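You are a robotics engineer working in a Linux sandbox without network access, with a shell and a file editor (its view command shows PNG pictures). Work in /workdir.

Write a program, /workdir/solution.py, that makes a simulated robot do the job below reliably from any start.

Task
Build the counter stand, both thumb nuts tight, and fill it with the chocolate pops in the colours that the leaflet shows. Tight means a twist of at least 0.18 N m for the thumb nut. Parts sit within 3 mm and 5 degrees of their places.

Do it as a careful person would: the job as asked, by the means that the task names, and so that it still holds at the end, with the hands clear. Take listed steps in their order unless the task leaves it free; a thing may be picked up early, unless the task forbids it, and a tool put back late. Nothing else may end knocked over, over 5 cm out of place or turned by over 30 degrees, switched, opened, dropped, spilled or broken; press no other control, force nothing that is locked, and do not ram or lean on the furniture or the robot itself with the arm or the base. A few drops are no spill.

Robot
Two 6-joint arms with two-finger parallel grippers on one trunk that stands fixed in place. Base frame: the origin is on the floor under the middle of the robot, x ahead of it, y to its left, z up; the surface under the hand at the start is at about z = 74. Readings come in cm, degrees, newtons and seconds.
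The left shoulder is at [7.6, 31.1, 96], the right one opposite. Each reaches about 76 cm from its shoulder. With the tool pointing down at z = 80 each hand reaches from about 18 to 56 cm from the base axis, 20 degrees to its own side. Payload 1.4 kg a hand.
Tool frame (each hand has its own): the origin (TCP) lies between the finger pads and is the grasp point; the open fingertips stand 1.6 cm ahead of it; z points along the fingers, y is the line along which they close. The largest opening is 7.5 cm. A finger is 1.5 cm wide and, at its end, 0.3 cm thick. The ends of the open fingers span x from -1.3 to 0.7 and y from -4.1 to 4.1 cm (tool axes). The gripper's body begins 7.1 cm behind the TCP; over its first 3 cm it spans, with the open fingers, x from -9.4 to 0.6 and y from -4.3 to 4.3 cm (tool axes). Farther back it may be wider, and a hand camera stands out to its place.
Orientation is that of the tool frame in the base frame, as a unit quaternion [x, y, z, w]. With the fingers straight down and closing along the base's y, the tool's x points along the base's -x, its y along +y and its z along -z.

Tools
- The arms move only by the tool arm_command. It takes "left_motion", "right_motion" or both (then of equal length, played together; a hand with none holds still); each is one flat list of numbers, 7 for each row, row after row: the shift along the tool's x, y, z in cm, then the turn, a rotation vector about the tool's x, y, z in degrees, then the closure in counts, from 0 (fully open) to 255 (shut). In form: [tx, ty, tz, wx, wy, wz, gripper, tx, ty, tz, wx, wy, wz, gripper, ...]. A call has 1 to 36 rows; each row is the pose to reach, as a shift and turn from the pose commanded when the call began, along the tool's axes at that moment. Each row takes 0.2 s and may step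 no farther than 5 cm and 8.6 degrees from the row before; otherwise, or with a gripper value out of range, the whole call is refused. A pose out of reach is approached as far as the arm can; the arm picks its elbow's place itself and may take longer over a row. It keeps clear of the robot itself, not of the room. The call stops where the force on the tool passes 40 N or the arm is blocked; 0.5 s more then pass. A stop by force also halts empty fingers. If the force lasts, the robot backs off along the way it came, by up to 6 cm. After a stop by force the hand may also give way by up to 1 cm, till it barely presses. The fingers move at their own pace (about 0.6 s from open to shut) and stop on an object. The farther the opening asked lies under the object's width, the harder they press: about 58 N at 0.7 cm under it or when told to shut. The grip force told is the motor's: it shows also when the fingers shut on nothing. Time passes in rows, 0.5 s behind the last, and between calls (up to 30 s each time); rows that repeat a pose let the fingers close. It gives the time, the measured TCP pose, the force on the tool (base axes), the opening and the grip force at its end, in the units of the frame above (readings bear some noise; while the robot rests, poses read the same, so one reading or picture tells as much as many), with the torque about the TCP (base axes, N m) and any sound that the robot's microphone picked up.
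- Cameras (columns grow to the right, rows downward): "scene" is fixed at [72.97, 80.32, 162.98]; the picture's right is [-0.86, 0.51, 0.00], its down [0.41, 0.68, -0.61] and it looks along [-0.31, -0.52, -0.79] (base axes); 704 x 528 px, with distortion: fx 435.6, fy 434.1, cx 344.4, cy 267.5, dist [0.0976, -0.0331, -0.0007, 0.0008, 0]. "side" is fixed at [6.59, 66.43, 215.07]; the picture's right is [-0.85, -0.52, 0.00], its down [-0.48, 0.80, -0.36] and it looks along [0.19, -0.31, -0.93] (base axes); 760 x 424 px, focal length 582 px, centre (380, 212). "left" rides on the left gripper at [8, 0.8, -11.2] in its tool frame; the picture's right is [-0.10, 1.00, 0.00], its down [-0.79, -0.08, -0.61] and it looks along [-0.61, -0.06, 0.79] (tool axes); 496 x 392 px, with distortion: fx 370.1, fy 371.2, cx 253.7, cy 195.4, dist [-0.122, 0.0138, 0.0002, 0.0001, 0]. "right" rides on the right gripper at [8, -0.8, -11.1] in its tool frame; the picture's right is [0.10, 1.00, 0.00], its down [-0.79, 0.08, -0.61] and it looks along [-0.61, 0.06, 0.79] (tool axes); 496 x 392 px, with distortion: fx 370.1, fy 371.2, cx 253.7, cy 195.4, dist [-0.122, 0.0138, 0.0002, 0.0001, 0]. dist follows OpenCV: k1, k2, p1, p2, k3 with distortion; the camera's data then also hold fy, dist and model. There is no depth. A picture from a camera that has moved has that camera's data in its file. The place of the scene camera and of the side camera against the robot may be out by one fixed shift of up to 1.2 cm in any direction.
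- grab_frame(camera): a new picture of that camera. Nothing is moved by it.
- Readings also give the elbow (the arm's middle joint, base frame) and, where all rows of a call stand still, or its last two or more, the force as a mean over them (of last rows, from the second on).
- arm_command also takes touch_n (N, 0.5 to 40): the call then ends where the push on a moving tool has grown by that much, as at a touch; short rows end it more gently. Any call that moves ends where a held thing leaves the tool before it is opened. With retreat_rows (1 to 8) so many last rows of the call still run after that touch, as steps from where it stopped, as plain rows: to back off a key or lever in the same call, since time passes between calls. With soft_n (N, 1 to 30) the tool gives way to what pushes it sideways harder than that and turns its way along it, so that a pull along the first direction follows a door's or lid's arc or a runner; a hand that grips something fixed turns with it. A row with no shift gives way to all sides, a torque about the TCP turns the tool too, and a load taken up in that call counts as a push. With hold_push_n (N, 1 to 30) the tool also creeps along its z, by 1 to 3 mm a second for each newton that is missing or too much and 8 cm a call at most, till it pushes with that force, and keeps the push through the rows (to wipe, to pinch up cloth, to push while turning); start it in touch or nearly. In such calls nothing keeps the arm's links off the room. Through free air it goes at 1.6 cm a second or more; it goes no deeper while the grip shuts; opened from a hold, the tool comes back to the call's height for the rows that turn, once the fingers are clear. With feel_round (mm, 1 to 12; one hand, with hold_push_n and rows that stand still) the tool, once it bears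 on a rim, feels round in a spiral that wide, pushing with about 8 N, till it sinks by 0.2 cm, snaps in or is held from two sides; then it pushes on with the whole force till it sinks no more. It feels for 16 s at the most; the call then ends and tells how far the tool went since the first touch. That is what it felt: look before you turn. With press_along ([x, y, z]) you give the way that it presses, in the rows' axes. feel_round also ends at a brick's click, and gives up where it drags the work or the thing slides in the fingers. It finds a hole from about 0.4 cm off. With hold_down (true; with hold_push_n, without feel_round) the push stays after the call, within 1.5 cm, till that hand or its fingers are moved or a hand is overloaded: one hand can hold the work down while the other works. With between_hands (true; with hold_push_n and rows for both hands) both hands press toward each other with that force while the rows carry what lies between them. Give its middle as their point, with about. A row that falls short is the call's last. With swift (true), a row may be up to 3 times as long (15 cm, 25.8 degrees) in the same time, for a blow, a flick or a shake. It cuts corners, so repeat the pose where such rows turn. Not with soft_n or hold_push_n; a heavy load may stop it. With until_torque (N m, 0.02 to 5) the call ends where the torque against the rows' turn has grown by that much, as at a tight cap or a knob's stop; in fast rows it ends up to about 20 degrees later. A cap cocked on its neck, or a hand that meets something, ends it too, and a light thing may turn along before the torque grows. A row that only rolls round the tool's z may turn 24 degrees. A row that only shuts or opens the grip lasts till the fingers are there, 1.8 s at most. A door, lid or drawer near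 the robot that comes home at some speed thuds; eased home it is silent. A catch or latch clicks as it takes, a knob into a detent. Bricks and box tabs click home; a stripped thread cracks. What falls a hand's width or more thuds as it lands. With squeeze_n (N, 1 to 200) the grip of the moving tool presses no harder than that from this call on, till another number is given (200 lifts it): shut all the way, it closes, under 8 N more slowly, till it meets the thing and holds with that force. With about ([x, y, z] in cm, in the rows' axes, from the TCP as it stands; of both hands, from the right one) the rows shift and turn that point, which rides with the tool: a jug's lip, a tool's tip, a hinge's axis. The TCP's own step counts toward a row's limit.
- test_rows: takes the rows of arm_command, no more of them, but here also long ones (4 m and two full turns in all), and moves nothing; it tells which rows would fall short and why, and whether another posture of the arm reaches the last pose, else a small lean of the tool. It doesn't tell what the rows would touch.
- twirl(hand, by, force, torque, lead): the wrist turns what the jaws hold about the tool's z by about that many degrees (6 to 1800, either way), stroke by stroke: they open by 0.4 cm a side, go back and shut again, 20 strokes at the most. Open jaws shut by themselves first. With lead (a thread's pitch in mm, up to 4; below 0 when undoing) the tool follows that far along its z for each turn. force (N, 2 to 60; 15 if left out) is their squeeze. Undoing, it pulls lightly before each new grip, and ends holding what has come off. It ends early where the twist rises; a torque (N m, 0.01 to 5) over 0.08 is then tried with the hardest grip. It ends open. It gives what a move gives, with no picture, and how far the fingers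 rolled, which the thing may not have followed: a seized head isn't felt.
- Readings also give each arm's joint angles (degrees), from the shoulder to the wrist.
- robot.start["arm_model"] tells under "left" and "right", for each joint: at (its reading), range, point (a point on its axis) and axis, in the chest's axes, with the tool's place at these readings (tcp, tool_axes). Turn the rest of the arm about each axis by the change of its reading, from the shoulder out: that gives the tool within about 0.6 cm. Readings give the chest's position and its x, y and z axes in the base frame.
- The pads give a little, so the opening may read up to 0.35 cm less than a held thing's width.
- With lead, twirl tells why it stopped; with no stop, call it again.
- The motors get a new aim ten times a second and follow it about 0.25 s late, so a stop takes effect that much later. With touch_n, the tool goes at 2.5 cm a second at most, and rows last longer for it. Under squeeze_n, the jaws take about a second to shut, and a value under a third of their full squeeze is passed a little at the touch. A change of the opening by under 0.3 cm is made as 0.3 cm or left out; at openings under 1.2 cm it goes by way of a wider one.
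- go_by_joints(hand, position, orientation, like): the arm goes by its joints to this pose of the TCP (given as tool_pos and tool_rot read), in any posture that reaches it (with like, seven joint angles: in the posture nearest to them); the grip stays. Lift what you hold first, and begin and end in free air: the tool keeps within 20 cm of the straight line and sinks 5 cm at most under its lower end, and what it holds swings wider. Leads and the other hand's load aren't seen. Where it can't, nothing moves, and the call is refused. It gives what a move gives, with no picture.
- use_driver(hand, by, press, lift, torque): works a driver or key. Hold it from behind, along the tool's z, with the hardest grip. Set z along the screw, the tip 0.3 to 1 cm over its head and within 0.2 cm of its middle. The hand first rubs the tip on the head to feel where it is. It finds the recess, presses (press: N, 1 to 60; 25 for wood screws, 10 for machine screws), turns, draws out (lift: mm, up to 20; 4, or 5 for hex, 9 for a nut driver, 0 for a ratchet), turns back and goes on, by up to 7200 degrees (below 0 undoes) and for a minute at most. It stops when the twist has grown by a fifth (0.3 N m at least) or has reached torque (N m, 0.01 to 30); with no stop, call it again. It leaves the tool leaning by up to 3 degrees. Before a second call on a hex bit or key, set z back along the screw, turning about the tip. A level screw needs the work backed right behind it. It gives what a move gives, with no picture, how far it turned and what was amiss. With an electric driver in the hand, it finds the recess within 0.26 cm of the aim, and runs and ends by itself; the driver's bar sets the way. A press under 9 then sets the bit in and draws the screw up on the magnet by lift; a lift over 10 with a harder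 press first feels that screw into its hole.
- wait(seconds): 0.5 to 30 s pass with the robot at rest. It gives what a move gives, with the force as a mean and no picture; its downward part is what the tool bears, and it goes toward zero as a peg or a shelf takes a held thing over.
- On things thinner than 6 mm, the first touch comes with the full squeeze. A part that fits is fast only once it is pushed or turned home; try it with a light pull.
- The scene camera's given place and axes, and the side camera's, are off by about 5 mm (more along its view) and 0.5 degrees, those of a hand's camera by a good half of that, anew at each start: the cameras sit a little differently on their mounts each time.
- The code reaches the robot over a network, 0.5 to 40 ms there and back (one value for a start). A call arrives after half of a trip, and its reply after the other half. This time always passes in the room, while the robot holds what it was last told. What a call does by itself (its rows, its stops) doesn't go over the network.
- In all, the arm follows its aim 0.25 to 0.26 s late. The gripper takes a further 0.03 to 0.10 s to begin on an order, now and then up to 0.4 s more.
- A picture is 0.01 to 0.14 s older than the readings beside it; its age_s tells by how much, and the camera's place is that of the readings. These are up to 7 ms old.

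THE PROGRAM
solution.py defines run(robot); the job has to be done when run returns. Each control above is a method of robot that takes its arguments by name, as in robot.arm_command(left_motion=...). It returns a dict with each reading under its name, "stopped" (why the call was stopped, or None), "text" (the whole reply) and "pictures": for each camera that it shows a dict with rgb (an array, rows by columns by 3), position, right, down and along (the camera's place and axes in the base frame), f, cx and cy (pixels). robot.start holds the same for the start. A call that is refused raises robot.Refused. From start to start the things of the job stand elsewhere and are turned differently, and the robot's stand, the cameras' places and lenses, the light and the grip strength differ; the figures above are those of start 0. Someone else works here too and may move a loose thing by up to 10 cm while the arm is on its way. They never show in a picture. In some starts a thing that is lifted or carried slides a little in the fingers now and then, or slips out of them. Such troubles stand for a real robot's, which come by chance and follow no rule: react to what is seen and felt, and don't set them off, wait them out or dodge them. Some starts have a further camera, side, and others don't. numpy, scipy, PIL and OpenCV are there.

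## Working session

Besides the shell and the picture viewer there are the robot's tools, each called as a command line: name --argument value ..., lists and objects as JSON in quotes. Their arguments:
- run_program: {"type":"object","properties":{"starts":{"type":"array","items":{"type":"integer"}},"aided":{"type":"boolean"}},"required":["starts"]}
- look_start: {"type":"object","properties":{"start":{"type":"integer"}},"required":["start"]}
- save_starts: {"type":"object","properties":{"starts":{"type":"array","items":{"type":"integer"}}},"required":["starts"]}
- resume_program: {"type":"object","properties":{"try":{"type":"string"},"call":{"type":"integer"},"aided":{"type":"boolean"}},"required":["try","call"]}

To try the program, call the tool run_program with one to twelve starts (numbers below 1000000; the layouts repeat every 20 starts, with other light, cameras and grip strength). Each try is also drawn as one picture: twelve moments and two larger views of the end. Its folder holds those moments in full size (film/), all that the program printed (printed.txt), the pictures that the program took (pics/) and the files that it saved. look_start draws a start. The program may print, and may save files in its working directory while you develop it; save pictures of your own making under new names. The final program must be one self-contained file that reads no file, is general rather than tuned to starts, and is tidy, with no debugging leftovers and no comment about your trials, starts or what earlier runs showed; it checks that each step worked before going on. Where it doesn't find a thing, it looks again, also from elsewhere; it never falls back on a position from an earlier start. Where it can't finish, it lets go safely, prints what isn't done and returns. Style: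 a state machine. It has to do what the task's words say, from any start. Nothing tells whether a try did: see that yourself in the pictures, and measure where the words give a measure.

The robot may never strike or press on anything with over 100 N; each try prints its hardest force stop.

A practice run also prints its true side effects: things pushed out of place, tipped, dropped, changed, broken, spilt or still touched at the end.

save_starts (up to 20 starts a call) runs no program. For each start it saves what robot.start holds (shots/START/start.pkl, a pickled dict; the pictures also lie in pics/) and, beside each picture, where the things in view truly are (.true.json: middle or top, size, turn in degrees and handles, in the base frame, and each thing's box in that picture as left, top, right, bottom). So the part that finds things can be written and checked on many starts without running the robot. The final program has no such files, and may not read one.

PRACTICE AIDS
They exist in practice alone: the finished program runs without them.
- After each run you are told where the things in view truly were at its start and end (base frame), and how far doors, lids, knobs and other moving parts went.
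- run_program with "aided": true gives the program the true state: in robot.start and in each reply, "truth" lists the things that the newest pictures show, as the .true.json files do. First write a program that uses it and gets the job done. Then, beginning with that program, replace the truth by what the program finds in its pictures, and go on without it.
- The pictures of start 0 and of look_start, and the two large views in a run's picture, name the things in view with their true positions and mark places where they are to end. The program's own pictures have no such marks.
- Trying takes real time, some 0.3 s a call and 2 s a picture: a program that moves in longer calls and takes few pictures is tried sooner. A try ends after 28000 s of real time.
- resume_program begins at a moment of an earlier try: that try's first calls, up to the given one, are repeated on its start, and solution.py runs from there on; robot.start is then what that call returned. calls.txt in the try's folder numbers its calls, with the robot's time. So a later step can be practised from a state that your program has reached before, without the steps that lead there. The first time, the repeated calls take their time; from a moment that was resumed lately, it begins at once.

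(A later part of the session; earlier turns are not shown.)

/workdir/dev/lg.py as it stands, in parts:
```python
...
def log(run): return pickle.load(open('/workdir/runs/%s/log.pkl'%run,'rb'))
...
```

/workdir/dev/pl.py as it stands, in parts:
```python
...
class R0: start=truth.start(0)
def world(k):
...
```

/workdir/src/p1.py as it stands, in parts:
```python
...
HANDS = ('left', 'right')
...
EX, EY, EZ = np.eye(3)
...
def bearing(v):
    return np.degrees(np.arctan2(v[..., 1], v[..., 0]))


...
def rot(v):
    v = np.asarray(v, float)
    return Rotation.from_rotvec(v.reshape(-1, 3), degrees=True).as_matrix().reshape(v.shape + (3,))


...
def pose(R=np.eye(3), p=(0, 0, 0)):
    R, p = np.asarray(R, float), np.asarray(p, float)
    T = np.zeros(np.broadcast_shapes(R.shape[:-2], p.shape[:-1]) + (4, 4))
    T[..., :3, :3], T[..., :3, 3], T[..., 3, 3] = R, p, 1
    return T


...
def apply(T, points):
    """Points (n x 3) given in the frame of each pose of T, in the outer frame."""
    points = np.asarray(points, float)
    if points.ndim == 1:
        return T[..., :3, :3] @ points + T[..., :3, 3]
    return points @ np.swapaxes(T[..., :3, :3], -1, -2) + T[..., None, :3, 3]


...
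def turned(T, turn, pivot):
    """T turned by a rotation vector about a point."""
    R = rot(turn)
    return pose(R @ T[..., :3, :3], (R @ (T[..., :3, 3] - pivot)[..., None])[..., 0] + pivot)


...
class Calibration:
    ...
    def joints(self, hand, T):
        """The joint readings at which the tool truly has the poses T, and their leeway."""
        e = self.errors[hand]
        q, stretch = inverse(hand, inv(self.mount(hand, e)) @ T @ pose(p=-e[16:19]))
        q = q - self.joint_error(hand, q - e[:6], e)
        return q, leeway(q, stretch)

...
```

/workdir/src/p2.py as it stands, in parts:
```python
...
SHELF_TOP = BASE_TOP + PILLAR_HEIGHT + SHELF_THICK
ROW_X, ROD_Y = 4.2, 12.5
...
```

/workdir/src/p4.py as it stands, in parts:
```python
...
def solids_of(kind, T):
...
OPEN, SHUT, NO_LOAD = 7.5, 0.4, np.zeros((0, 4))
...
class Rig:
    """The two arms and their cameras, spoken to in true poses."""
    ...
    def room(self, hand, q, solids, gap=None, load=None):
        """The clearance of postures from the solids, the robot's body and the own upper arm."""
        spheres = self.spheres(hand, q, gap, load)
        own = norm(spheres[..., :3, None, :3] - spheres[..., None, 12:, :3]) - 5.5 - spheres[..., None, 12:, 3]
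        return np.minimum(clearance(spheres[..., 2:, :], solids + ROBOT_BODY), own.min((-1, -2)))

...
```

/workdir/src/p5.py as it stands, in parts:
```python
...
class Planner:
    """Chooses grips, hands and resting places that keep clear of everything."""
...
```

```bash
cd /workdir; cat src/p7.py src/p8.py; cat dev/x9.py dev/x10.py dev/dbg.py dev/lg.py dev/ed.py
```

```text
# ------------------------------------------------------------------------------------- handling

SQUEEZE = {'pillar': 20, 'nut': 15, 'shelf': 40, **dict.fromkeys(FLAVOURS, 6)}
PUSH, LEAD = 0.85, np.array([1, 1, 1, 0.4, 0.4, 0])
FINGERTIPS = vec(0, [-1.5, 1.5], 1.2)

# The points of a thing, in its own frame, that have to find a rod or a socket.
PROBES = {'pillar': vec(0, 0, [-PILLAR_HEIGHT / 2]), 'nut': vec(0, 0, [-NUT_HEIGHT / 2]),
          'shelf': vec(0, [ROD_Y, -ROD_Y], -SHELF_THICK / 2), **dict.fromkeys(FLAVOURS, vec(0, 0, [-STICK]))}


def refit(pictures, kind, T, doubt, reach):
    """The pose of a thing that is expected near T, and how well the pictures bear it out."""
    if kind not in FLAVOURS:
        fit = fit_thing(pictures, SHAPES[kind], T, doubt, reach)
        return fit.pose, likeness(pictures, kind, fit)
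    fit = fit_thing(pictures, SHAPES[kind][:1], T, doubt, reach)
    options = unit(-T[:3, 2] + 0.3 * RNG.normal(size=(1500, 3)) * RNG.uniform(0, 1, (1500, 1)))
    stick, score = find_stick(pictures, fit.pose[:3, 3], kind, options)
    T = along(fit.pose[:3, 3], -stick if score > 0.25 else T[:3, 2], T[:3, 0])
    fit = fit_thing(pictures, SHAPES[kind], T, doubt, 6)
    return fit.pose, likeness(pictures, kind, fit)


class Hold:
    """A thing in a hand: its pose in the tool's frame, its width there and the opening at the grip."""

    def __init__(self, hand, kind, grip, width, gap):
        self.hand, self.kind, self.grip, self.width, self.gap = hand, kind, grip, width, gap


class Hands:
    """Taking things and putting them."""

    def __init__(self, rig, scene, planner):
        self.rig, self.scene, self.planner = rig, scene, planner
        self.hold = None

    def own_picture(self, hand):
        """A picture that tells where things are against the hand itself."""
        picture = self.rig.picture(hand)
        picture.doubt = Calibration.SCATTER
        return picture

    def find_again(self, hand, thing):
        """Corrects the pose of a loose thing that lies before the hand."""
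        turn = [3, 3, 5] if thing.kind in FLAVOURS else [0.7, 0.7, 2]
        seen, merit = refit([self.own_picture(hand)], thing.kind, thing.pose, spread(turn, [0.5, 0.5, 0.15]), 22)
        if merit < 0.35:
            raise Setback('the %s is not where it was' % thing.kind)
        thing.pose = seen

    def pick(self, thing, plan):
        rig, scene, hand, expected = self.rig, self.scene, plan.hand, thing.pose
        tool = expected @ inv(plan.grip)
        rig.set_gap(hand, plan.width + SPARE_GAP)
        rig.travel(hand, rig.posture(hand, tool @ pose(p=-BACK_OFF * EZ)), scene.solids(), 0.8)
        self.find_again(hand, thing)
        twist = twist_to(expected, thing.pose)
        tool = shifted(turned(tool, twist[:3] * EZ, expected[:3, 3]), twist[3:])
        rig.resync(hand)
        rig.slide(hand, tool, 0.3)
        rig.settle(hand, tool, FINGERTIPS, 0.12, 3)
        gap = rig.set_gap(hand, 0, SQUEEZE[thing.kind] if plan.width > 1 else 30)
        if abs(gap - plan.width + 0.1) > 0.3:
            raise Setback('the fingers did not close on the %s' % thing.kind)
        grip = inv(rig.tool(hand)) @ thing.pose
        grip[1, 3] = plan.grip[1, 3]
        self.hold = Hold(hand, thing.kind, grip, plan.width, gap)
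        scene.loose.remove(thing)
        rig.load[hand] = place_spheres(grip, spheres_of(thing.kind))
        rig.slide(hand, shifted(tool, 3 * EZ), 0.25)
        self.measure_in_hand()

    def measure_in_hand(self):
        self.measure([self.own_picture(self.hold.hand)])

    def measure(self, pictures):
        """Sees how the thing sits in the hand."""
        rig, hold = self.rig, self.hold
        if abs(rig.gap(hold.hand) - hold.gap) > 0.3:
            raise Setback('the %s left the hand' % hold.kind)
        tool = rig.tool(hold.hand)
        axes = np.kron(np.eye(2), (tool @ hold.grip)[:3, :3])
        doubt = axes @ spread([4, 4, 4 if hold.kind == 'shelf' else 0.1], [0.25] * 3) @ axes.T
        seen, merit = refit(pictures, hold.kind, tool @ hold.grip, doubt, 14)
        if merit < 0.25:
            raise Setback('the %s is not seen in the hand' % hold.kind)
        hold.grip = inv(tool) @ seen
        rig.load[hold.hand] = place_spheres(hold.grip, spheres_of(hold.kind))

    def plan_put(self, place):
        hold = self.hold
        return self.planner.puts(hold.hand, hold.grip[None], np.array([hold.width]), np.zeros(1), place, self.scene.solids())

    def station_watcher(self):
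        """Brings the free hand's camera to where it sees the held thing from the side, and the stand."""
        rig, scene, hold = self.rig, self.scene, self.hold
        hand, T = OTHER[hold.hand], rig.tool(hold.hand) @ hold.grip
        probes = apply(T, PROBES[hold.kind])
        focus = np.vstack([probes, probes - EZ * 1.2, probes + EZ * 1.2, T[:3, 3] + 1.6 * EZ])
        rim = apply(scene.stand, grid([-7.5, 7.5], np.linspace(-15.5, 15.5, 6), [BASE_TOP]))
        postures, cameras = rig.viewpoints(hand, (2 * focus.mean(0) + rim.mean(0)) / 3, 22, 55, 15)
        eyes, arm = cameras[:, :3, 3], rig.spheres(hold.hand, load=NO_LOAD)
        shown = [scene.share_in_view(hand, cameras, points) & ~hidden(eyes[:, None], points, arm) for points in (focus, rim)]
        lines = eyes - probes.mean(0)
        own = unit(rig.calibration.camera(hold.hand, rig.q(hold.hand))[:3, 3] - probes.mean(0))
        merits = (80 * (shown[0] & in_sight(eyes, focus, scene.solids(), 0)).mean(1) + 30 * shown[1].mean(1)
                  + 25 * norm(np.cross(unit(lines), own)) - 15 * np.abs(unit(lines)[:, 2] - 0.5) - 0.7 * norm(lines)
                  - 1.5 * effort(rig.q(hand), postures))
        scene.go_to_best(hand, postures, merits, scene.unexplored() + rig.arm_solids(hold.hand, 3))

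    def look_at_work(self, hand):
        """Pictures from the watching hand and the working hand."""
        held = [Thing(self.hold.kind, self.rig.tool(hand) @ self.hold.grip)] if self.hold else []
        pictures = self.scene.update([self.scene.look(h, held) for h in (OTHER[hand], hand)])
        if all(p.on_stand is None for p in pictures):
            raise Setback('the stand is not where it was')
        return pictures

    def above(self, seat, height):
        """The tool pose that holds the thing so high above a seat given in the stand's frame."""
        return shifted(self.scene.stand @ seat, height * EZ) @ inv(self.hold.grip)

    def bring(self, place):
        """Carries the thing over its place. Gives the place in the stand's frame, with the spin chosen."""
        rig, scene, hand = self.rig, self.scene, self.hold.hand
        plan = self.plan_put(place)
        if plan is None:
            raise Setback('the %s cannot be put from this grip' % self.hold.kind)
        seat = inv(scene.stand) @ plan.target
        if rig.gap(OTHER[hand]) > 1:
            rig.set_gap(OTHER[hand], SHUT)
        rig.travel(hand, rig.posture(hand, self.above(seat, place.entry + HOVER + 0.4)), scene.solids(), 0.6)
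        self.station_watcher()
        return seat

    def line_up(self, seat, height):
        """Holds the thing true above its seat, as two cameras see it."""
        rig, hold = self.rig, self.hold
        for _ in range(4):
            self.measure(self.look_at_work(hold.hand))
            tool, probes = self.above(seat, height), apply(hold.grip, PROBES[hold.kind])
            twist = twist_to(rig.tool(hold.hand), tool)
            if norm(twist[:3]) < 2.5 and norm(twist[3:] * [1, 1, 0.5]) < 0.6:
                return
            rig.settle(hold.hand, tool, probes, 0.2, 2)

    def lower(self, goal, mouth):
        """Sinks the tool on the upright line to a goal until it is held up, slowest about the height of the mouth.

        Gives the height that is left.
        """
        rig, hand = self.rig, self.hold.hand
        probes, lead = apply(self.hold.grip, PROBES[self.hold.kind]), None
        rig.resync(hand)
        while True:
            now, aim = rig.tool(hand), rig.aimed(hand)
            height = now[2, 3] - goal[2, 3]
            if now[2, 3] - aim[2, 3] > PUSH or height < -0.8:
                return height
            error, level = twist_to(now, goal), aim[2, 3] - goal[2, 3]
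            error[3:] = 0.5 * error[3:] + 0.5 * (apply(goal, probes) - apply(now, probes)).mean(0)
            lead = np.zeros(6) if lead is None else np.clip(lead + 0.6 * error, -LEAD, LEAD)
            step = np.clip(0.5 * min(abs(level - mouth), max(level, 0)), 0.25, 1.0)
            rig.slide(hand, shifted(twisted(goal, lead), (level - step) * EZ), 0.3)

    def let_go(self):
        rig, hold = self.rig, self.hold
        now, aim = rig.tool(hold.hand), rig.aimed(hold.hand)
        rig.slide(hold.hand, shifted(now, max(aim[2, 3] - now[2, 3], -0.15) * EZ))
        rig.set_gap(hold.hand, hold.width + RELEASE_GAP)
        self.hold, rig.load[hold.hand] = None, NO_LOAD
        rig.slide(hold.hand, rig.tool(hold.hand) @ pose(p=-3.4 * EZ), 0.3)

    def insert(self, place):
        """Brings the held thing onto its rod or into its socket. Gives its seat in the stand's frame."""
        rig, hold = self.rig, self.hold
        seat = self.bring(place)
        for attempt in range(6):
            self.line_up(seat, place.entry + HOVER)
            aside = 0.14 * heading(120 * attempt) * (attempt > 1)
            left = self.lower(shifted(self.above(seat, 0), aside), place.entry)
            self.scene.calibration.new_place(0.15)
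            if left < (place.entry + 0.3 if hold.kind == 'nut' else 0.35):
                return seat
            rig.slide(hold.hand, self.above(seat, place.entry + HOVER + 0.4), 0.2)
        raise Setback('the %s did not go in' % hold.kind)

    def set_down(self, place):
        """Sets the held thing down on the table."""
        rig, scene, hold = self.rig, self.scene, self.hold
        plan = self.plan_put(place)
        if plan is None:
            raise Setback('the %s cannot be set down from this grip' % hold.kind)
        goal = plan.target @ inv(hold.grip)
        rig.travel(hold.hand, rig.posture(hold.hand, shifted(goal, 2.5 * EZ)), scene.solids(), 0.6)
        self.measure_in_hand()
        goal = plan.target @ inv(hold.grip)
        self.lower(goal, 0)
        thing = Thing(hold.kind, plan.target)
        scene.loose.append(thing)
        self.let_go()
        self.find_again(hold.hand, thing)


# ---------------------------------------------------------------------------------- the machine

# A place on the stand: the kind that belongs there, its middle, and how deep it goes on or in.
Slot = namedtuple('Slot', 'kind x y z entry')
RODS = (ROD_Y, -ROD_Y)
FRAME = ([Slot('pillar', ROW_X, y, BASE_TOP + PILLAR_HEIGHT / 2, ROD_TOP - BASE_TOP) for y in RODS]
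         + [Slot('shelf', ROW_X, 0, SHELF_TOP - SHELF_THICK / 2, ROD_TOP - SHELF_TOP + SHELF_THICK)]
         + [Slot('nut', ROW_X, y, SHELF_TOP + NUT_HEIGHT / 2, ROD_TOP - SHELF_TOP) for y in RODS])
SOCKETS = [(ROW_X, y, SHELF_TOP + STICK) for y in SHELF_ROW] + [(-ROW_X, y, BASE_TOP + STICK) for y in BASE_ROW]


class Job:
    """The state machine. Each state is a method that gives the next one."""

    def __init__(self, robot):
        self.rig = Rig(robot)
        self.scene, self.planner = Scene(self.rig), Planner(self.rig)
        self.hands = Hands(self.rig, self.scene, self.planner)
        self.slots, self.slot, self.thing, self.plan, self.resting = [], None, None, None, None
        self.endangered = []

    def run(self, state):
        while state:
            state = state()

    def place(self, slot):
        spins = np.array([0, 180.0]) if slot.kind == 'shelf' else ANY_SPIN
        return Place(self.scene.stand @ pose(p=slot[1:4]), slot.entry, spins, 60 * (slot.kind == 'nut'))

    def finished_stand(self):
        return [solid for slot in self.slots for solid in solids_of(slot.kind, self.place(slot).pose)]

    def start(self):
        for hand in HANDS:
            self.scene.measure_fingers(hand)
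        self.scene.find_stand()
        for hand in HANDS:
            self.scene.calibrate(hand)
        return self.survey

    def survey(self):
        scene = self.scene
        scene.sweep(scene.cells())
        scene.take_stock()
        if not self.slots:
            self.slots = FRAME + [Slot(flavour, *at, SOCKET) for flavour, at in zip(scene.read_leaflet(), SOCKETS)]
        fixed = solids_of('base', scene.stand) + [s for thing in scene.fixtures for s in thing.solids] + self.finished_stand()
        self.endangered = [thing for thing in scene.loose if thing.kind in FLAVOURS + ('nut',)
                           and not self.planner.can_take(thing, fixed)]
        return self.choose

    def choose(self):
        scene, planner = self.scene, self.planner
        self.slot = slot = next((slot for slot in self.slots if slot not in scene.mounted), None)
        if slot is None:
            return None
        for thing in self.endangered:
            if thing in scene.loose and self.plan_relay(thing, [s for s in self.slots if s.kind == thing.kind][-1]):
                return self.pick
        things = [thing for thing in scene.loose if thing.kind == slot.kind]
        if not things:
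            raise Setback('no %s was found' % slot.kind)
        plans = [(planner.direct(thing, self.place(slot), scene.solids(thing)), thing) for thing in things]
        if any(plan for plan, _ in plans):
            self.plan, self.thing = max((pair for pair in plans if pair[0]), key=lambda pair: pair[0].merit)
            self.resting = None
            return self.pick
        if any(self.plan_relay(thing, slot) for thing in things):
            return self.pick
        raise Setback('no %s can be taken' % slot.kind)

    def plan_relay(self, thing, slot):
        solids = self.scene.solids(thing)
        holds = {hand: self.planner.takes(hand, thing, solids) for hand in HANDS}
        self.plan = self.planner.relay(holds, thing.kind, self.place(slot), self.scene.spots, solids, self.finished_stand())
        if self.plan:
            self.thing, self.resting = thing, Place(self.plan.target, 0.5, ANY_SPIN, 0)
        return self.plan

    def pick(self):
        self.hands.pick(self.thing, self.plan)
        return self.set_down if self.resting else self.put

    def set_down(self):
        self.hands.set_down(self.resting)
        return self.choose

    def put(self):
        hands, scene, slot = self.hands, self.scene, self.slot
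        hand = hands.hold.hand
        seat = hands.insert(self.place(slot))
        if slot.kind == 'nut':
            return self.screw
        hands.let_go()
        pictures = hands.look_at_work(hand)
        seen, merit = refit(pictures, slot.kind, scene.stand @ seat, spread([2] * 3, [0.3] * 3), 10)
        scene.mounted[slot] = Thing(slot.kind, inv(scene.stand) @ seen)
        return self.choose

    def screw(self):
        return None
def _state(name):
    def before(j):
        say('STATE',name,j.slot and j.slot.kind);snap(j,j.rig)
        if name=='pick': say('PLAN',j.thing.kind,j.thing.point,j.plan.hand,float(j.plan.merit),'relay' if j.resting else '','w',j.plan.width,'tilt %.0f'%angle_between((j.thing.pose@inv(j.plan.grip))[:3,2],-EZ),'%.0f'%angle_between((j.plan.target@inv(j.plan.grip))[:3,2],-EZ))
    def after(r,m,j):
        if name=='put' and j.slot in j.scene.mounted: T=j.scene.mounted[j.slot].pose;say('MOUNTED',T[:3,3]-j.slot[1:4],'tilt %.1f'%angle_between(T[:3,2],EZ),'TRUE',tell(j.slot.kind,T[:3,3]))
        if name=='survey': say([(t.kind,t.point.round(1).tolist(),round(float(t.merit),2)) for t in j.scene.loose],len(j.scene.spots),[t.kind for t in j.endangered],''.join(s.kind[0] for s in j.slots))
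    wrap(Job,name,after,before)
for _n in 'survey choose pick set_down put screw recover check'.split():
    if hasattr(Job,_n): _state(_n)
wrap(Hands,'lower',lambda r,m,H,goal,mouth,*a:say('LOWER',H.hold.kind,float(r),'mouth',float(mouth),twist_to(H.rig.tool(H.hold.hand),goal)))
RESUME=None
def body(robot):
    if RESUME: j=unsnap(*RESUME[:2]);j.run(getattr(j,RESUME[2]))
    else: j=Job(robot);j.run(j.start)
def run(robot): harness(robot,body)
def span(g,h,tool,pivot,solids):
    a=np.arange(-170,171,5.);q,m=g.calibration.joints(h,turned(tool,a[:,None]*EZ,pivot));ok=(m>3)&(g.room(h,q,solids,3.8,NO_LOAD)>.25);lab=ndimage.label(ok)[0];s=a[lab==lab[34]];return s.min(),s.max()
def tr():
    for r in REC.log[::-1]:
        T=r[2].get('truth')
        if T: return [(t['name'][-4:],t['centre'],t['yaw'],t['tilt']) for t in T if t['name']=='stand base' or 'nut' in t['name'] and t['centre'][2]>76]
def body(robot):
    j=unsnap('013_start101',258,);g=j.rig;H=j.hands;sc=j.scene;h=H.hold.hand;tool=g.tool(h);pivot=apply(tool,H.hold.grip[:3,3]);lo,hi=span(g,h,tool,pivot,sc.solids()+g.arm_solids(OTHER[h]));say('span',lo,hi,pivot,apply(sc.stand,[ROW_X,ROD_Y,0]))
    g.reply=robot.start
    def swing(a,b,dz0,dz1,pace=1,**o):
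        s=np.linspace(0,1,30)[:,None];ok=g.trace(h,shifted(turned(tool,(a+(b-a)*s)*EZ,pivot),(dz0+(dz1-dz0)*s)*EZ),pace,**o);n=g.tool(h)
        say('swing',a,b,ok,'yaw %.1f'%twist_to(tool,n)[2],apply(n,H.hold.grip[:3,3])-pivot,'F',np.array(g.reply[h+'_wrist_force']).round(),'M',g.reply[h+'_moment'],'gap',g.gap(h),tr());return apply(n,H.hold.grip[:3,3])[2]-pivot[2]
    g.resync(h);g.grip[h]=255;REC.n=310;z=-.85
    for k in range(4):
        g.set_gap(h,3.8);swing(lo,hi,z,z);g.settle(h,shifted(turned(tool,hi*EZ,pivot),z*EZ),FINGERTIPS,.12,2);g.set_gap(h,0,15);g.resync(h)
        a=hi
        while a>lo+10:
            b=max(a-(225 if k<1 else 10 if abs(g.reply[h+'_moment'][2])>.1 else 45),lo);swing(a,b,z,z,.7,until_torque=.2)
            a=twist_to(tool,g.tool(h))[2] if g.reply['stopped'] else b
            if g.reply['stopped']:
                for i in range(9): swing(a,a-3,z,z);a-=3
                swing(a,a+12,z,z);g.set_gap(h,3.8);overlay(g.picture(h),[],'end');say(tr());return
def run(robot): harness(robot,body)

# ---- development harness
import pickle,time,traceback
np.set_printoptions(precision=2,suppress=True,linewidth=220)
cv2.setNumThreads(1)
class Recorder:
    def __init__(s,robot):
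        s._r=robot;s.start=robot.start;s.Refused=robot.Refused;s.log=[('start',{},robot.start)];s.n=0;s.truth={};s.clock=robot.start.get('clock',0);s.take(robot.start)
    def take(s,r):
        s.clock=r.get('clock',s.clock)
        if r.get('truth'): s.last_truth=r['truth']
    def __getattr__(s,name):
        f=getattr(s._r,name)
        def call(**k):
            r=f(**k);s.n+=1;s.take(r);d=dict(r)
            if d.get('pictures'): d['pictures']={c:{**p,'rgb':cv2.imencode('.png',p['rgb'])[1]} for c,p in d['pictures'].items()}
            s.log.append((name,k,d))
            if r.get('stopped'): say('STOP',r['stopped'])
            if any(w in r.get('text','').lower() for w in('sound','hear','thud','click','crack')): say('TEXT',[l for l in r['text'].splitlines() if any(w in l.lower() for w in('sound','hear','thud','click','crack'))])
            return r
        return call
REC=None
def say(*a):
    with open('dbg.txt','a') as f: print('[%d %.0fs]'%(REC.n,REC.clock),*[('%.2f'%x if isinstance(x,float) else x) for x in a],file=f)
def overlay(p,items,name,centre=None,Z=2):
    im=cv2.cvtColor(np.clip((p.rgb/255.)**.8*255,0,255).astype(np.uint8),cv2.COLOR_RGB2BGR);im=cv2.resize(im,None,fx=Z,fy=Z,interpolation=cv2.INTER_CUBIC)
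    for shape,T,col in items:
        for piece in shape:
            P,N=outline(piece,T,p.eye)
            for u in p.project(P[p.sees(P)]): cv2.circle(im,tuple(int(v) for v in((u+.5)*Z-.5)*16),18,col,-1,cv2.LINE_AA,4)
    cv2.imwrite('d%04d_%s.jpg'%(REC.n,name),im,[1,92])
def harness(robot,body):
    global REC
    REC=Recorder(robot);t=time.process_time()
    try: body(REC)
    except Exception: say(traceback.format_exc());print(traceback.format_exc()[-700:])
    finally:
        say('END cpu',time.process_time()-t);pickle.dump(REC.log,open('log.pkl','wb'))
import io
class _P(pickle.Pickler):
    def persistent_id(s,o):
        if isinstance(o,type) and o.__name__ in globals() and globals()[o.__name__] is o and o.__name__ not in('Rotation',): return o.__name__
        if o is Calibration.Sight: return 'Sight'
        if isinstance(o,Recorder): return 'REC'
        if isinstance(o,Picture): return 'PIC'
class _U(pickle.Unpickler):
    def persistent_load(s,n): return REC if n=='REC' else None if n=='PIC' else Calibration.Sight if n=='Sight' else globals()[n]
def snap(o,rig):
    r=rig.reply;rig.reply={k:v for k,v in r.items() if k!='pictures'};_P(open('s%04d.pkl'%REC.n,'wb')).dump(o);rig.reply=r
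def unsnap(run,n):
    REC.n=n;return _U(open('/workdir/runs/%s/s%04d.pkl'%(run,n),'rb')).load()
def tell(name,near=None,stand=None):
    """true centre of a thing in the true stand frame"""
    T=[t for r in REC.log[-3:] for t in r[2].get('truth') or []][::-1];b=[t for t in T if t['name']=='stand base']
    if not b: return None
    S=flat(*b[0]['centre'][:2],b[0]['yaw']+90);C=[(apply(inv(S),np.array(t['centre'],float)),t['tilt'],t['yaw']) for t in T if name in t['name']]
    return min(C,key=lambda c:norm(c[0]-near)) if C else None
def wrap(cls,name,after=None,before=None):
    f=getattr(cls,name) if cls else globals()[name]
    def g(*a,**k):
        m=before and before(*a,**k);r=f(*a,**k);after and after(r,m,*a,**k);return r
    setattr(cls,name,g) if cls else globals().__setitem__(name,g)
wrap(None,'fit_camera',lambda r,C,p,shape,T,reach:say(' cam',p.hand,'reach %d'%reach,r[2].sum(),len(r[2]),twist_to(C,p.camera)),lambda p,*a:p.camera)
def _refit(r,m,P,kind,T,*a):
    say(' refit',kind,twist_to(T,r[0]),float(r[1]))
    for p in P: overlay(p,[(SHAPES[kind],r[0],(0,0,255))]+([(BASE_SHAPE,p.camera@inv(p.on_stand),(255,255,0))] if p.on_stand is not None else []),p.hand)
wrap(None,'refit',_refit)
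def _slide(r,m,g,h,T,*a,**k): say('  slide',h,'aim-now',twist_to(g.tool(h),g.aimed(h)),'at',g.tool(h)[:3,3],'F',np.array(g.reply[h+'_wrist_force']).round(0))
wrap(Rig,'slide',_slide)
wrap(Rig,'set_gap',lambda r,m,g,h,*a,**k:say('  gap',h,a,r,g.reply[h+'_gripper_force']))
from lib import *
import io
class _U(pickle.Unpickler):
    def persistent_load(s,n): return None if n in('REC','PIC') else Calibration.Sight if n=='Sight' else globals()[n]
def unsnap(run,n): return _U(open('/workdir/runs/%s/s%04d.pkl'%(run,n),'rb')).load()
def log(run): return pickle.load(open('/workdir/runs/%s/log.pkl'%run,'rb'))
def pic(L,n,rig,off=0):
    """picture of call n with the calibration of rig"""
    n-=off;h=L[n][1]['camera'];d=dict(L[n][2]['pictures'][h]);d['rgb']=cv2.imdecode(d['rgb'],1)
    m=n
    while h+'_tool_pos' not in L[m][2]: m-=1
    rig.reply=L[m][2];rig.rested=True
    class R:
        def grab_frame(s,camera): return {'pictures':{h:d}}
    rig.robot=R();return rig.picture(h)
def crop(p,items,centre,half=2.5,size=400):
    u=p.project(centre[None])[0];r=half*p.lens.focal[0]/((centre-p.eye)@p.camera[:3,2]);Z=size/(2*r)
    M=np.array([[Z,0,size/2-Z*u[0]],[0,Z,size/2-Z*u[1]]]);im=cv2.warpAffine(bgr(p),M,(size,size),flags=cv2.INTER_CUBIC)
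    for shape,T,col in items:
        for piece in shape:
            P,N=outline(piece,T,p.eye)
            for v in p.project(P[p.sees(P)]): cv2.circle(im,tuple(int(x) for x in (M@[*v,1])*16),18,col,-1,cv2.LINE_AA,4)
    return im
def snaps(run): return sorted(int(f[-8:-4]) for f in glob.glob('/workdir/runs/%s/s0*.pkl'%run))
def sub(f,a,b,n=1):
    f='/workdir/'+(f if '/' in f else 'src/%s.py'%f);s=open(f).read();assert s.count(a)>=1,(f,a);open(f,'w').write(s.replace(a,b,n))
def cut(f,a,b,new):
    """replace from a up to (not including) b"""
    f='/workdir/'+(f if '/' in f else 'src/%s.py'%f);s=open(f).read();i=s.index(a);j=s.index(b,i+1) if b else len(s);open(f,'w').write(s[:i]+new+s[j:])
```

View /workdir/start0/pics/000_scene.png

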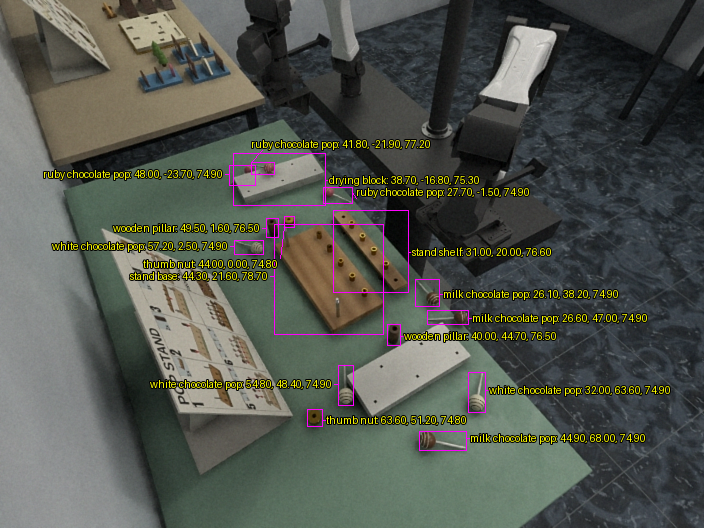

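```bash
cd /workdir; ls runs; cat dev/lib.py dev/zo.py dev/show.py dev/pl.py dev/truth.py dev/fake.py dev/m10.py dev/sv.py; ls runs/013_start100 | head -80 | tr '\n' ' '
```

```text
002_start4
003_start0
004_start15
004_start19
004_start24
004_start4
005_start4
006_start0
007_start11
007_start5
007_start9
008_start100
008_start101
008_start102
008_start103
008_start106
008_start107
008_start108
008_start109
008_start111
008_start116
009_start111
010_start111
011_start111
012_start100
012_start101
012_start102
012_start103
013_start100
013_start101
013_start102
013_start103
014_start101
015_start101
import glob,os,sys,pickle
os.environ['OMP_NUM_THREADS']=os.environ['OPENBLAS_NUM_THREADS']='1'
for _f in sorted(glob.glob('/workdir/src/p[0-9].py')): exec(compile(open(_f).read(),_f,'exec'))
from mont import mont
import truth
np.set_printoptions(precision=2,suppress=True,linewidth=200)
cv2.setNumThreads(1)
def bgr(p,Z=1,g=.8):
    im=cv2.cvtColor(np.clip((p.rgb/255.)**g*255,0,255).astype(np.uint8),cv2.COLOR_RGB2BGR)
    return cv2.resize(im,None,fx=Z,fy=Z,interpolation=cv2.INTER_CUBIC)
def dots(im,uv,col,Z=1,r=1):
    for u in np.reshape(uv,(-1,2)): cv2.circle(im,tuple(int(v) for v in ((u+.5)*Z-.5)*16),r*12,col,-1,cv2.LINE_AA,4)
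def draw(im,p,shape,T,Z=1,col=(0,0,255)):
    for piece in shape:
        P,N=outline(piece,T,p.eye);s=p.sees(P);dots(im,p.project(P[s]),col,Z);dots(im,p.project(P[~s]),(255,0,255),Z)
def rd(r,h): return pose(Rotation.from_quat(r[h+'_tool_rot']).as_matrix(),r[h+'_tool_pos'])
"""zo.py cols half run:n,n ... : crops of the overlay pictures around the red dots"""
import sys,glob,cv2,numpy as np
from mont import mont
F=[];ims=[];h=int(sys.argv[2])
for a in sys.argv[3:]:
    r,p=a.split(':')
    for q in p.split(','): F+=sorted(glob.glob('/workdir/runs/%s/d%04d_*.jpg'%(r,int(q))))
for f in F:
    im=cv2.imread(f);i=im.astype(int);m=(i[...,2]>170)&(i[...,1]<60)&(i[...,0]<70);y,x=np.nonzero(m);c=((x.min()+x.max())/2,(y.min()+y.max())/2) if len(x) else (496,392)
    ims.append(cv2.resize(cv2.getRectSubPix(im,(2*h,2*h),c),(320,320),interpolation=cv2.INTER_CUBIC))
mont(ims,int(sys.argv[1]),'/workdir/v/a.png',1,[f[-26:-4] for f in F])
import sys,glob,cv2
from mont import mont
F=[]
for a in sys.argv[3:]:
    r,p=a.split(':');
    for q in p.split(','): F+=sorted(glob.glob('/workdir/runs/%s/d%04d_*.jpg'%(r,int(q))))
mont([cv2.imread(f) for f in F],int(sys.argv[1]),'/workdir/v/a.png',float(sys.argv[2]),[f[-26:-4] for f in F])
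from lib import *
import time
class R0: start=truth.start(0)
def world(k):
    T=truth.things(k);b=[t for t in T if t['name']=='stand base'][0];S=flat(*b['centre'][:2],b['yaw']+90);things=[]
    for t in T:
        c=np.array(t['centre'],float);n=t['name']
        if 'pop' in n:
            z=heading(t['yaw']-90)*np.sin(np.radians(t['tilt']))+EZ*np.cos(np.radians(t['tilt']));things.append(Thing(n.split()[0],along(c+2.95*z,z)))
        elif 'pillar' in n: things.append(Thing('pillar',pose(p=c)))
        elif 'nut' in n: things.append(Thing('nut',pose(p=c)))
        elif 'block' in n: things.append(Thing('block',flat(*c[:2],t['yaw'])))
        elif n=='stand shelf': things.append(Thing('shelf',flat(*c[:2],t['yaw']+90,c[2]-.9)))
    things.append(Thing('leaflet',flat(S[0,3]+22,S[1,3])))
    return S,things
def places(S):
    P=[('pillar',Place(S@pose(p=[ROW_X,y,BASE_TOP+2.5]),7.3,ANY_SPIN,0)) for y in(ROD_Y,-ROD_Y)]+[('shelf',Place(S@pose(p=[ROW_X,0,SHELF_TOP-.5]),2.3,np.array([0,180.]),0))]
    P+=[('nut',Place(S@pose(p=[ROW_X,y,SHELF_TOP+.8]),1.3,ANY_SPIN,40)) for y in(ROD_Y,-ROD_Y)]
    P+=[(f,Place(S@pose(p=[ROW_X,y,SHELF_TOP+STICK]),1.8,ANY_SPIN,0)) for f,y in zip('ruby milk white ruby'.split(),SHELF_ROW)]
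    return P+[(f,Place(S@pose(p=[-ROW_X,y,BASE_TOP+STICK]),1.8,ANY_SPIN,0)) for f,y in zip('milk white ruby milk white'.split(),BASE_ROW)]
if __name__=='__main__':
  pl=Planner(Rig(R0))
  for k in map(int,sys.argv[1:]):
    t0=time.time();S,things=world(k);M=[];o=[];PL=places(S);final=[s for kd,p in PL for s in solids_of(kd,p.pose)]
    spots=grid(np.arange(-16,18,1.5),np.arange(-55,55,1.5),[TABLE])+S[:3,3]*[1,1,0]
    def W(t): return solids_of('base',S)+[s for u in things+M if u is not t for s in u.solids]
    def relay(t,place):
        p=pl.relay({h:pl.takes(h,t,W(t)) for h in HANDS},t.kind,place,spots,W(t),final)
        if p: t.pose=p.target;o.append('(%s%s%.0f%s)'%(t.kind[0],p.hand[0].upper(),p.merit,'|'*int(p.width<1)))
        return p
    for kind,place in PL:
        for t in things:
            if t.kind in SMALL and not pl.can_take(t,W(t)+final) and pl.can_take(t,W(t)): o.append('!');relay(t,[p for kd,p in PL if kd==t.kind][-1])
        C=[t for t in things if t.kind==kind]
        if not C: o.append(kind[0]+'?');continue
        for n in range(3):
            p,t=max([(pl.direct(t,place,W(t)),t) for t in C],key=lambda x:x[0].merit if x[0] else -99)
            if p or not any(relay(t,place) for t in C): break
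        if p: o.append('%s%s%.0f'%(kind[0],p.hand[0].upper(),p.merit)+'*'*int(p.width==1.4)+'|'*int(p.width<1))
        else: t=C[0];o.append(kind[0]+'--'+str((t.point.round(1).tolist(),float(round(min(norm((t.point-shoulder(h))[:2]) for h in HANDS),1)))))
        things.remove(t);M.append(Thing(kind,place.pose))
    print(k,' '.join(o),'%.0fs'%(time.time()-t0),flush=True)
import json,glob,pickle,numpy as np
def things(s):
    T=[]
    for f in sorted(glob.glob(f'/workdir/shots/{s}/pics/*.true.json')):
        for t in json.load(open(f))['things']:
            if not any(t['name']==u['name'] and t['centre']==u['centre'] for u in T): T.append(t)
    return T
def start(s): return pickle.load(open(f'/workdir/shots/{s}/start.pkl','rb'))
from lib import *
class Fake:
    Refused=RuntimeError
    def __init__(s,k):
        s.start=truth.start(k);s.start['truth']=truth.things(k);s.r=dict(s.start);s.T={h:rd(s.r,h) for h in HANDS}
    def arm_command(s,**k):
        for h in HANDS:
            if h+'_motion' in k:
                R=np.array(k[h+'_motion']).reshape(-1,7);P=np.concatenate([np.eye(4)[None],pose(rot(R[:,3:6]),R[:,:3])]);d=twist_to(P[:-1],P[1:])
                assert len(R)<=36 and norm(d[:,:3]).max()<8.6 and norm(d[:,3:]).max()<5,d
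                s.T[h]=s.T[h]@P[-1];s.r=dict(s.r);s.r[h+'_tool_pos']=s.T[h][:3,3];s.r[h+'_tool_rot']=Rotation.from_matrix(s.T[h][:3,:3]).as_quat();s.r[h+'_finger_gap']=max(0,min(7.5,7.62-.0301*R[-1,6]));s.r['clock']+=.5+.2*len(R)
        s.r['stopped']=None;s.r['pictures']={};return s.r
    def grab_frame(s,camera): return {'pictures':{camera:s.start['pictures'][camera]}}
if __name__=='__main__':
    os.makedirs('/tmp/f',exist_ok=True);os.chdir('/tmp/f');os.system('rm -f /tmp/f/*');import solution_ as S;S.run(Fake(int(sys.argv[1])))
from sv import *
ims=[]
for r,x in[('008_start108',[36.5,36,75.5]),('008_start111',[44.5,80.5,75.5]),('008_start100',[39.5,-20,78])]:
    sc=survey(r);x=np.array(x);P=nearest_views(sc.pictures,x,6)
    for k in range(6): ims.append(cv2.resize(cv2.getRectSubPix(bgr(P[k],1,1),(130,130),tuple(map(float,P[k].project(x)))),None,fx=2,fy=2,interpolation=2) if k<len(P) else np.zeros((260,260,3),np.uint8))
mont(ims,6,'/workdir/v/a.png')
from lib import *
class G: pass
def survey(run):
    d=pickle.load(open(glob.glob('/workdir/runs/%s/survey.pkl'%run)[0],'rb'));c=Calibration();c.errors,c.doubt,c.places,c.finger_sights=d['errors'],d['doubt'],d['places'],d['fs'];c.sights=[c.Sight(*s) for s in d['sights']];c.drifts=[np.ones(3)]*len(c.places)
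    g=G();g.calibration=c;g.lenses={}
    for h in HANDS: g.lenses[h]=l=Lens.__new__(Lens);l.__dict__=d['lens'][h]
    sc=Scene(g)
    for p in d['pics']:
        P=Picture(cv2.imdecode(p['rgb'],1),g.lenses[p['hand']],p['hand'],p['q'],p['gap'],p['camera'],p['doubt']);P.blockers=p['blockers'];P.on_stand=p['on_stand'];sc.pictures.append(P)
        if P.on_stand is not None: P.camera=c.stand@P.on_stand
        else: P.camera,P.doubt=c.camera(P.hand,P.q),c.camera_doubt(P.hand,P.q)
    sc.truth=d['truth'];return sc
RUNS=sorted(os.path.basename(os.path.dirname(f)) for f in glob.glob('/workdir/runs/*/survey.pkl'))
def truths(sc,run):
    """true things in the estimated frame: (kind, pose)"""
    k=int(run.split('start')[1])%20;T=list(sc.truth)
    for t in truth.things(k):
        if not any(t['name']==u['name'] and norm(np.subtract(t['centre'],u['centre']))<.5 for u in T): T.append(t)
    b=[t for t in T if t['name']=='stand base'][0];G=sc.stand@inv(flat(*b['centre'][:2],b['yaw']+90));out=[]
    for t in T: out.append((t['name'],apply(G,np.array(t['centre'],float)),t['yaw']+bearing(G[:3,0]),t['tilt']))
    return out
calls.txt d0098_left.jpg d0106_left.jpg d0111_left.jpg d0111_right.jpg d0115_left.jpg d0115_right.jpg d0141_left.jpg d0141_right.jpg d0145_left.jpg d0153_left.jpg d0159_left.jpg d0159_right.jpg d0163_left.jpg d0163_right.jpg d0185_left.jpg d0185_right.jpg d0205_left.jpg d0205_right.jpg d0231_left.jpg d0231_right.jpg d0235_left.jpg d0240_left.jpg d0245_left.jpg d0245_right.jpg d0267_left.jpg d0267_right.jpg d0272_left.jpg d0279_left.jpg d0284_left.jpg d0284_right.jpg d0288_left.jpg d0288_right.jpg dbg.txt film film.png log.pkl pics printed.txt s0046.pkl s0094.pkl s0106.pkl s0141.pkl s0153.pkl s0231.pkl s0240.pkl s0267.pkl s0279.pkl s0297.pkl solution.py 
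```

```bash
cd /workdir; grep -v '^\[[0-9]* [0-9]*s\]   slide' runs/015_start101/dbg.txt | cut -c1-220 | head -70; ls runs/015_start101; cat runs/015_start101/printed.txt | head -30
```

```text
[258 488s] span -125.00 100.00 [52.99 25.14 84.19] [52.93 25.09 74.  ]
[311 489s]   gap left (3.8,) 3.72 0.00
[312 496s] swing -125.00 100.00 True yaw 99.7 [ 0.13  0.14 -0.87] F [-1.  1.  1.] M [-0.01, 0.01, 0.0] gap 3.72 [('base', [49.1, 12.2, 78.7], -87.0, 0), (' nut', [52.7, 24.9, 83.2], -15.0, 0)]
[314 498s]   gap left (0, 15) 2.83 13.80
[316 508s] swing 100.00 -125.00 True yaw -124.6 [-0.12 -0.01 -0.99] F [-4.  0. -0.] M [0.01, -0.13, 0.04] gap 2.74 [('base', [49.1, 12.2, 78.7], -87.0, 0), (' nut', [52.7, 24.9, 83.1], 130.0, 0)]
[317 508s]   gap left (3.8,) 3.74 0.10
[318 515s] swing -125.00 100.00 True yaw 99.8 [ 0.02 -0.02 -0.69] F [-1.  0. -0.] M [0.0, 0.01, 0.0] gap 3.74 [('base', [49.1, 12.2, 78.7], -87.0, 0), (' nut', [52.7, 24.9, 83.1], 129.0, 0)]
[319 517s]   gap left (0, 15) 2.82 13.00
[320 520s] swing 100.00 55.00 True yaw 55.5 [-0.01  0.08 -0.84] F [-2.  1.  1.] M [0.04, -0.16, 0.02] gap 2.79 [('base', [49.1, 12.2, 78.7], -87.0, 0), (' nut', [52.7, 24.9, 83.1], 88.0, 0)]
[321 523s] swing 55.00 10.00 True yaw 10.6 [ 0.08  0.08 -0.85] F [-1. -0.  0.] M [-0.08, -0.03, 0.03] gap 2.72 [('base', [49.1, 12.2, 78.7], -87.0, 0), (' nut', [52.7, 24.9, 83.1], 49.0, 0)]
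[322 526s] swing 10.00 -35.00 True yaw -34.3 [ 0.08  0.1  -0.84] F [ 2. -1.  0.] M [-0.06, 0.04, 0.02] gap 2.72 [('base', [49.1, 12.2, 78.7], -87.0, 0), (' nut', [52.7, 24.9, 83.1], 4.0, 0)]
[323 528s] swing -35.00 -80.00 True yaw -79.4 [ 0.09  0.02 -0.88] F [-0.  1.  0.] M [0.05, 0.08, 0.02] gap 2.72 [('base', [49.1, 12.2, 78.7], -87.0, 0), (' nut', [52.7, 24.9, 83.1], -40.0, 0)]
[324 531s] swing -80.00 -125.00 True yaw -124.5 [-0.04 -0.07 -0.86] F [-0.  0.  0.] M [0.04, -0.04, 0.04] gap 2.72 [('base', [49.1, 12.2, 78.7], -87.0, 0), (' nut', [52.7, 24.9, 83.1], -85.0, 0)]
[325 532s]   gap left (3.8,) 3.72 0.10
[326 538s] swing -125.00 100.00 True yaw 100.1 [ 0.05  0.04 -0.72] F [ 2. -1.  0.] M [0.02, 0.04, -0.01] gap 3.72 [('base', [49.1, 12.2, 78.7], -87.0, 0), (' nut', [52.7, 24.9, 83.1], -85.0, 0)]
[327 540s]   gap left (0, 15) 2.81 12.20
[328 542s] swing 100.00 55.00 True yaw 55.5 [ 0.04  0.07 -1.03] F [ 1. -1.  0.] M [0.04, -0.03, 0.0] gap 2.79 [('base', [49.1, 12.2, 78.7], -87.0, 0), (' nut', [52.7, 24.9, 83.0], -129.0, 0)]
[329 545s] swing 55.00 10.00 True yaw 10.4 [ 0.05  0.16 -1.08] F [-2.  1. -1.] M [0.09, -0.01, 0.07] gap 2.78 [('base', [49.1, 12.2, 78.7], -87.0, 0), (' nut', [52.7, 24.9, 83.0], -172.0, 0)]
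[330 548s] swing 10.00 -35.00 True yaw -34.7 [ 0.11  0.11 -1.01] F [ 3.  0. -0.] M [0.0, 0.0, 0.07] gap 2.77 [('base', [49.1, 12.2, 78.7], -87.0, 0), (' nut', [52.7, 24.9, 83.0], 144.0, 0)]
[331 551s] swing -35.00 -80.00 True yaw -79.4 [ 0.06  0.1  -1.05] F [-4. -1. -1.] M [0.0, -0.02, 0.04] gap 2.76 [('base', [49.1, 12.2, 78.7], -87.0, 0), (' nut', [52.7, 24.9, 83.0], 101.0, 0)]
[332 554s] swing -80.00 -125.00 True yaw -123.4 [-0.03  0.13 -1.02] F [-4.  1.  0.] M [-0.02, -0.09, 0.23] gap 2.85 [('base', [49.1, 12.2, 78.7], -87.0, 0), (' nut', [52.7, 24.9, 83.0], 75.0, 0)]
[333 556s]   gap left (3.8,) 3.74 0.00
[334 562s] swing -125.00 100.00 True yaw 99.9 [-0.07  0.01 -0.63] F [-1. -0. -0.] M [0.01, -0.03, -0.04] gap 3.74 [('base', [49.1, 12.2, 78.7], -87.0, 0), (' nut', [52.7, 24.9, 83.0], 75.0, 0)]
[335 564s]   gap left (0, 15) 2.81 12.10
[336 568s] swing 100.00 55.00 True yaw 56.0 [ 0.33  0.47 -0.78] F [1. 0. 1.] M [0.05, 0.05, 0.05] gap 2.65 [('base', [49.1, 12.2, 78.7], -87.0, 0), (' nut', [52.7, 24.9, 83.0], 75.0, 0)]
[337 571s] STOP stopped in row 9 (left hand): the held thing left the tool; the commanded pose is now the measured one
[337 571s] swing 55.00 10.00 False yaw 17.7 [ 1.45  0.58 -0.56] F [-1.  1. -0.] M [0.03, -0.02, 0.01] gap 0.00 [('base', [49.0, 12.2, 78.7], -87.0, 0), (' nut', [52.6, 24.9, 83.0], 75.0, 0)]
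[338 572s] swing 17.72 14.72 True yaw 15.3 [ 1.45  0.46 -0.54] F [ 2.  1. -0.] M [-0.01, 0.02, -0.05] gap 0.00 [('base', [48.9, 12.2, 78.7], -87.0, 0), (' nut', [52.5, 24.9, 83.0], 75.0, 0)]
[339 573s] swing 14.72 11.72 True yaw 12.4 [ 1.43  0.43 -0.55] F [ 0.  1. -1.] M [-0.04, -0.04, 0.01] gap 0.00 [('base', [48.9, 12.2, 78.7], -87.0, 0), (' nut', [52.5, 24.9, 83.0], 75.0, 0)]
[340 574s] swing 11.72 8.72 True yaw 9.4 [ 1.39  0.44 -0.53] F [-1.  2. -2.] M [0.04, -0.05, 0.01] gap 0.00 [('base', [48.9, 12.2, 78.7], -87.0, 0), (' nut', [52.4, 24.9, 83.0], 75.0, 0)]
[341 575s] swing 8.72 5.72 True yaw 6.5 [ 1.42  0.43 -0.49] F [4. 2. 0.] M [0.03, 0.01, 0.02] gap 0.00 [('base', [48.9, 12.2, 78.7], -87.0, 0), (' nut', [52.4, 24.9, 83.0], 75.0, 0)]
[342 576s] swing 5.72 2.72 True yaw 3.4 [ 1.41  0.4  -0.52] F [2. 0. 0.] M [0.04, -0.01, 0.02] gap 0.00 [('base', [48.9, 12.2, 78.7], -87.0, 0), (' nut', [52.4, 24.9, 83.0], 75.0, 0)]
[343 577s] swing 2.72 -0.28 True yaw 0.3 [ 1.41  0.37 -0.5 ] F [ 1. -0. -1.] M [0.02, -0.04, 0.0] gap 0.00 [('base', [48.9, 12.2, 78.7], -87.0, 0), (' nut', [52.4, 24.9, 83.0], 75.0, 0)]
[344 578s] swing -0.28 -3.28 True yaw -2.6 [ 1.45  0.34 -0.45] F [4. 1. 0.] M [0.02, 0.02, 0.05] gap 0.00 [('base', [48.9, 12.2, 78.7], -87.0, 0), (' nut', [52.4, 24.9, 83.0], 75.0, 0)]
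[345 579s] swing -3.28 -6.28 True yaw -5.7 [ 1.43  0.42 -0.5 ] F [-1.  1. -1.] M [0.04, -0.03, 0.02] gap 0.00 [('base', [48.9, 12.2, 78.7], -87.0, 0), (' nut', [52.4, 24.9, 83.0], 75.0, 0)]
[346 580s] swing -6.28 -9.28 True yaw -8.7 [ 1.43  0.5  -0.46] F [ 0.  1. -2.] M [0.03, -0.05, -0.01] gap 0.00 [('base', [48.9, 12.2, 78.7], -87.0, 0), (' nut', [52.4, 24.9, 83.0], 75.0, 0)]
[347 581s] swing -9.28 2.72 True yaw 2.7 [ 1.4   0.37 -0.47] F [ 1.  0. -0.] M [0.0, -0.05, 0.0] gap 0.00 [('base', [48.9, 12.2, 78.7], -87.0, 0), (' nut', [52.4, 24.9, 83.0], 75.0, 0)]
[348 582s]   gap left (3.8,) 3.80 0.00
[350 583s] [('base', [48.9, 12.1, 78.7], -87.0, 0), (' nut', [52.4, 24.8, 83.0], 75.0, 0)]
[350 583s] END cpu 0.37
calls.txt
d0350_end.jpg
dbg.txt
film
film.png
log.pkl
pics
printed.txt
solution.py
```

```bash
cd /workdir/dev; cat > /tmp/a.py <<'E'
from lg import *
from pl import *
L=log('015_start101');print(L[5][2]['text']);print([t for t in L[5][2]['truth'] if 'nut' in t['name'] or 'base' in t['name']])
g=Rig(R0);pl=Planner(g)
for k in range(20):
    S,th=world(k);o=[]
    for y in (ROD_Y,-ROD_Y):
        P=apply(S,[ROW_X,y,SHELF_TOP+.8]);sol=solids_of('base',S)+solids_of('shelf',S@pose(p=[ROW_X,0,SHELF_TOP-.5]))+[s for t in th if t.kind=='leaflet' for s in t.solids]
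        for h in HANDS:
            r=[]
            for tilt in (0,14,28,-14):
                T=pose(rot(tilt*EY)@rot(180*EY),P)@pose(p=-.5*EZ)
                a=np.arange(-180,180,5.);q,m=g.calibration.joints(h,turned(T,a[:,None]*EZ,P));ok=(m>3)&(g.room(h,q,sol,3.8,NO_LOAD)>.25);r.append(int(ok.sum()*5))
            if max(r): o.append((h[0],r))
        o.append('|')
    print(k,S[:2,3].round(0),round(bearing(S[:3,0])),*o)
E
PYTHONPATH=. python /tmp/a.py
```

```text
Traceback (most recent call last):
  File "/tmp/a.py", line 1, in <module>
    from lg import *
  File "/workdir/dev/lg.py", line 1, in <module>
    from lib import *
  File "/workdir/dev/lib.py", line 3, in <module>
    for _f in sorted(glob.glob('/workdir/src/p[0-9].py')): exec(compile(open(_f).read(),_f,'exec'))
                                                           ~~~~^^^^^^^^^^^^^^^^^^^^^^^^^^^^^^^^^^^^
  File "/workdir/src/p1.py", line 9, in <module>
    import cv2
ModuleNotFoundError: No module named 'cv2'
```

```bash
cd /workdir/dev; cp /tmp/a.py a1.py; python a1.py
```

```text
clock: 505.7
left_tool_pos: [52.43, 24.81, 83.99]
left_tool_rot: [0.682, 0.719, -0.101, 0.09]
left_wrist_force: [-1.7, -0.8, 0.2]
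left_moment: [0.0, -0.05, 0.01]
left_finger_gap: 2.74
left_gripper_force: 9.5
left_joint angles: [6.0, 49.7, 0.0, 64.3, 64.9, 74.5, -80.8]
left_elbow: [28.0, 27.71, 113.11]
right_tool_pos: [34.55, 0.04, 98.42]
right_tool_rot: [-0.084, 0.949, 0.248, 0.176]
right_wrist_force: [-0.1, 0.5, -0.1]
right_moment: [0.03, 0.01, 0.01]
right_finger_gap: 0.43
right_gripper_force: 0.1
right_joint angles: [38.5, 9.2, 0.0, 99.7, 37.5, 77.9, 32.0]
right_elbow: [10.89, -26.11, 122.1]
left joints allow a turn about the tool's z of: [30.0, -200.0]
chest position: [0.0, 0.01, 96.01]
chest axes: [[1.0, 0.0, 0.0], [0.0, 1.0, 0.0], [0.0, 0.0, 1.0]]
[{'name': 'stand base', 'centre': [49.1, 12.2, 78.7], 'size': [30.0, 14.0, 9.4], 'yaw': -87.0, 'tilt': 0, 'foot_top_z': [74.0, 83.4]}, {'name': 'thumb nut', 'centre': [52.7, 24.9, 83.1], 'size': [2.9, 2.8, 1.6], 'yaw': 161.0, 'tilt': 0, 'foot_top_z': [82.3, 83.9]}, {'name': 'thumb nut', 'centre': [45.4, -9.3, 74.8], 'size': [2.9, 2.8, 1.6], 'yaw': 123.0, 'tilt': 0, 'foot_top_z': [74.0, 75.6]}]
0 [44. 22.] 1 | |
1 [49. 12.] 3 | |
2 [51. 21.] 0 | |
3 [42. 28.] -1 | |
4 [44. 10.] 0 | |
5 [44. 40.] 0 | |
6 [48. 29.] 0 | |
7 [44.  8.] 2 | |
8 [50. 16.] -7 | |
9 [55. 13.] -2 | |
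10 [50.  8.] 1 | |
11 [38. 32.] 180 | |
12 [50. 30.] 10 | |
13 [44. 30.] 0 | |
14 [49. 25.] 0 | |
15 [44. 10.] 0 | |
16 [38. 32.] 1 | |
17 [49. 14.] -1 | |
18 [44. 16.] 1 | |
19 [44. 10.] 0 | |
```

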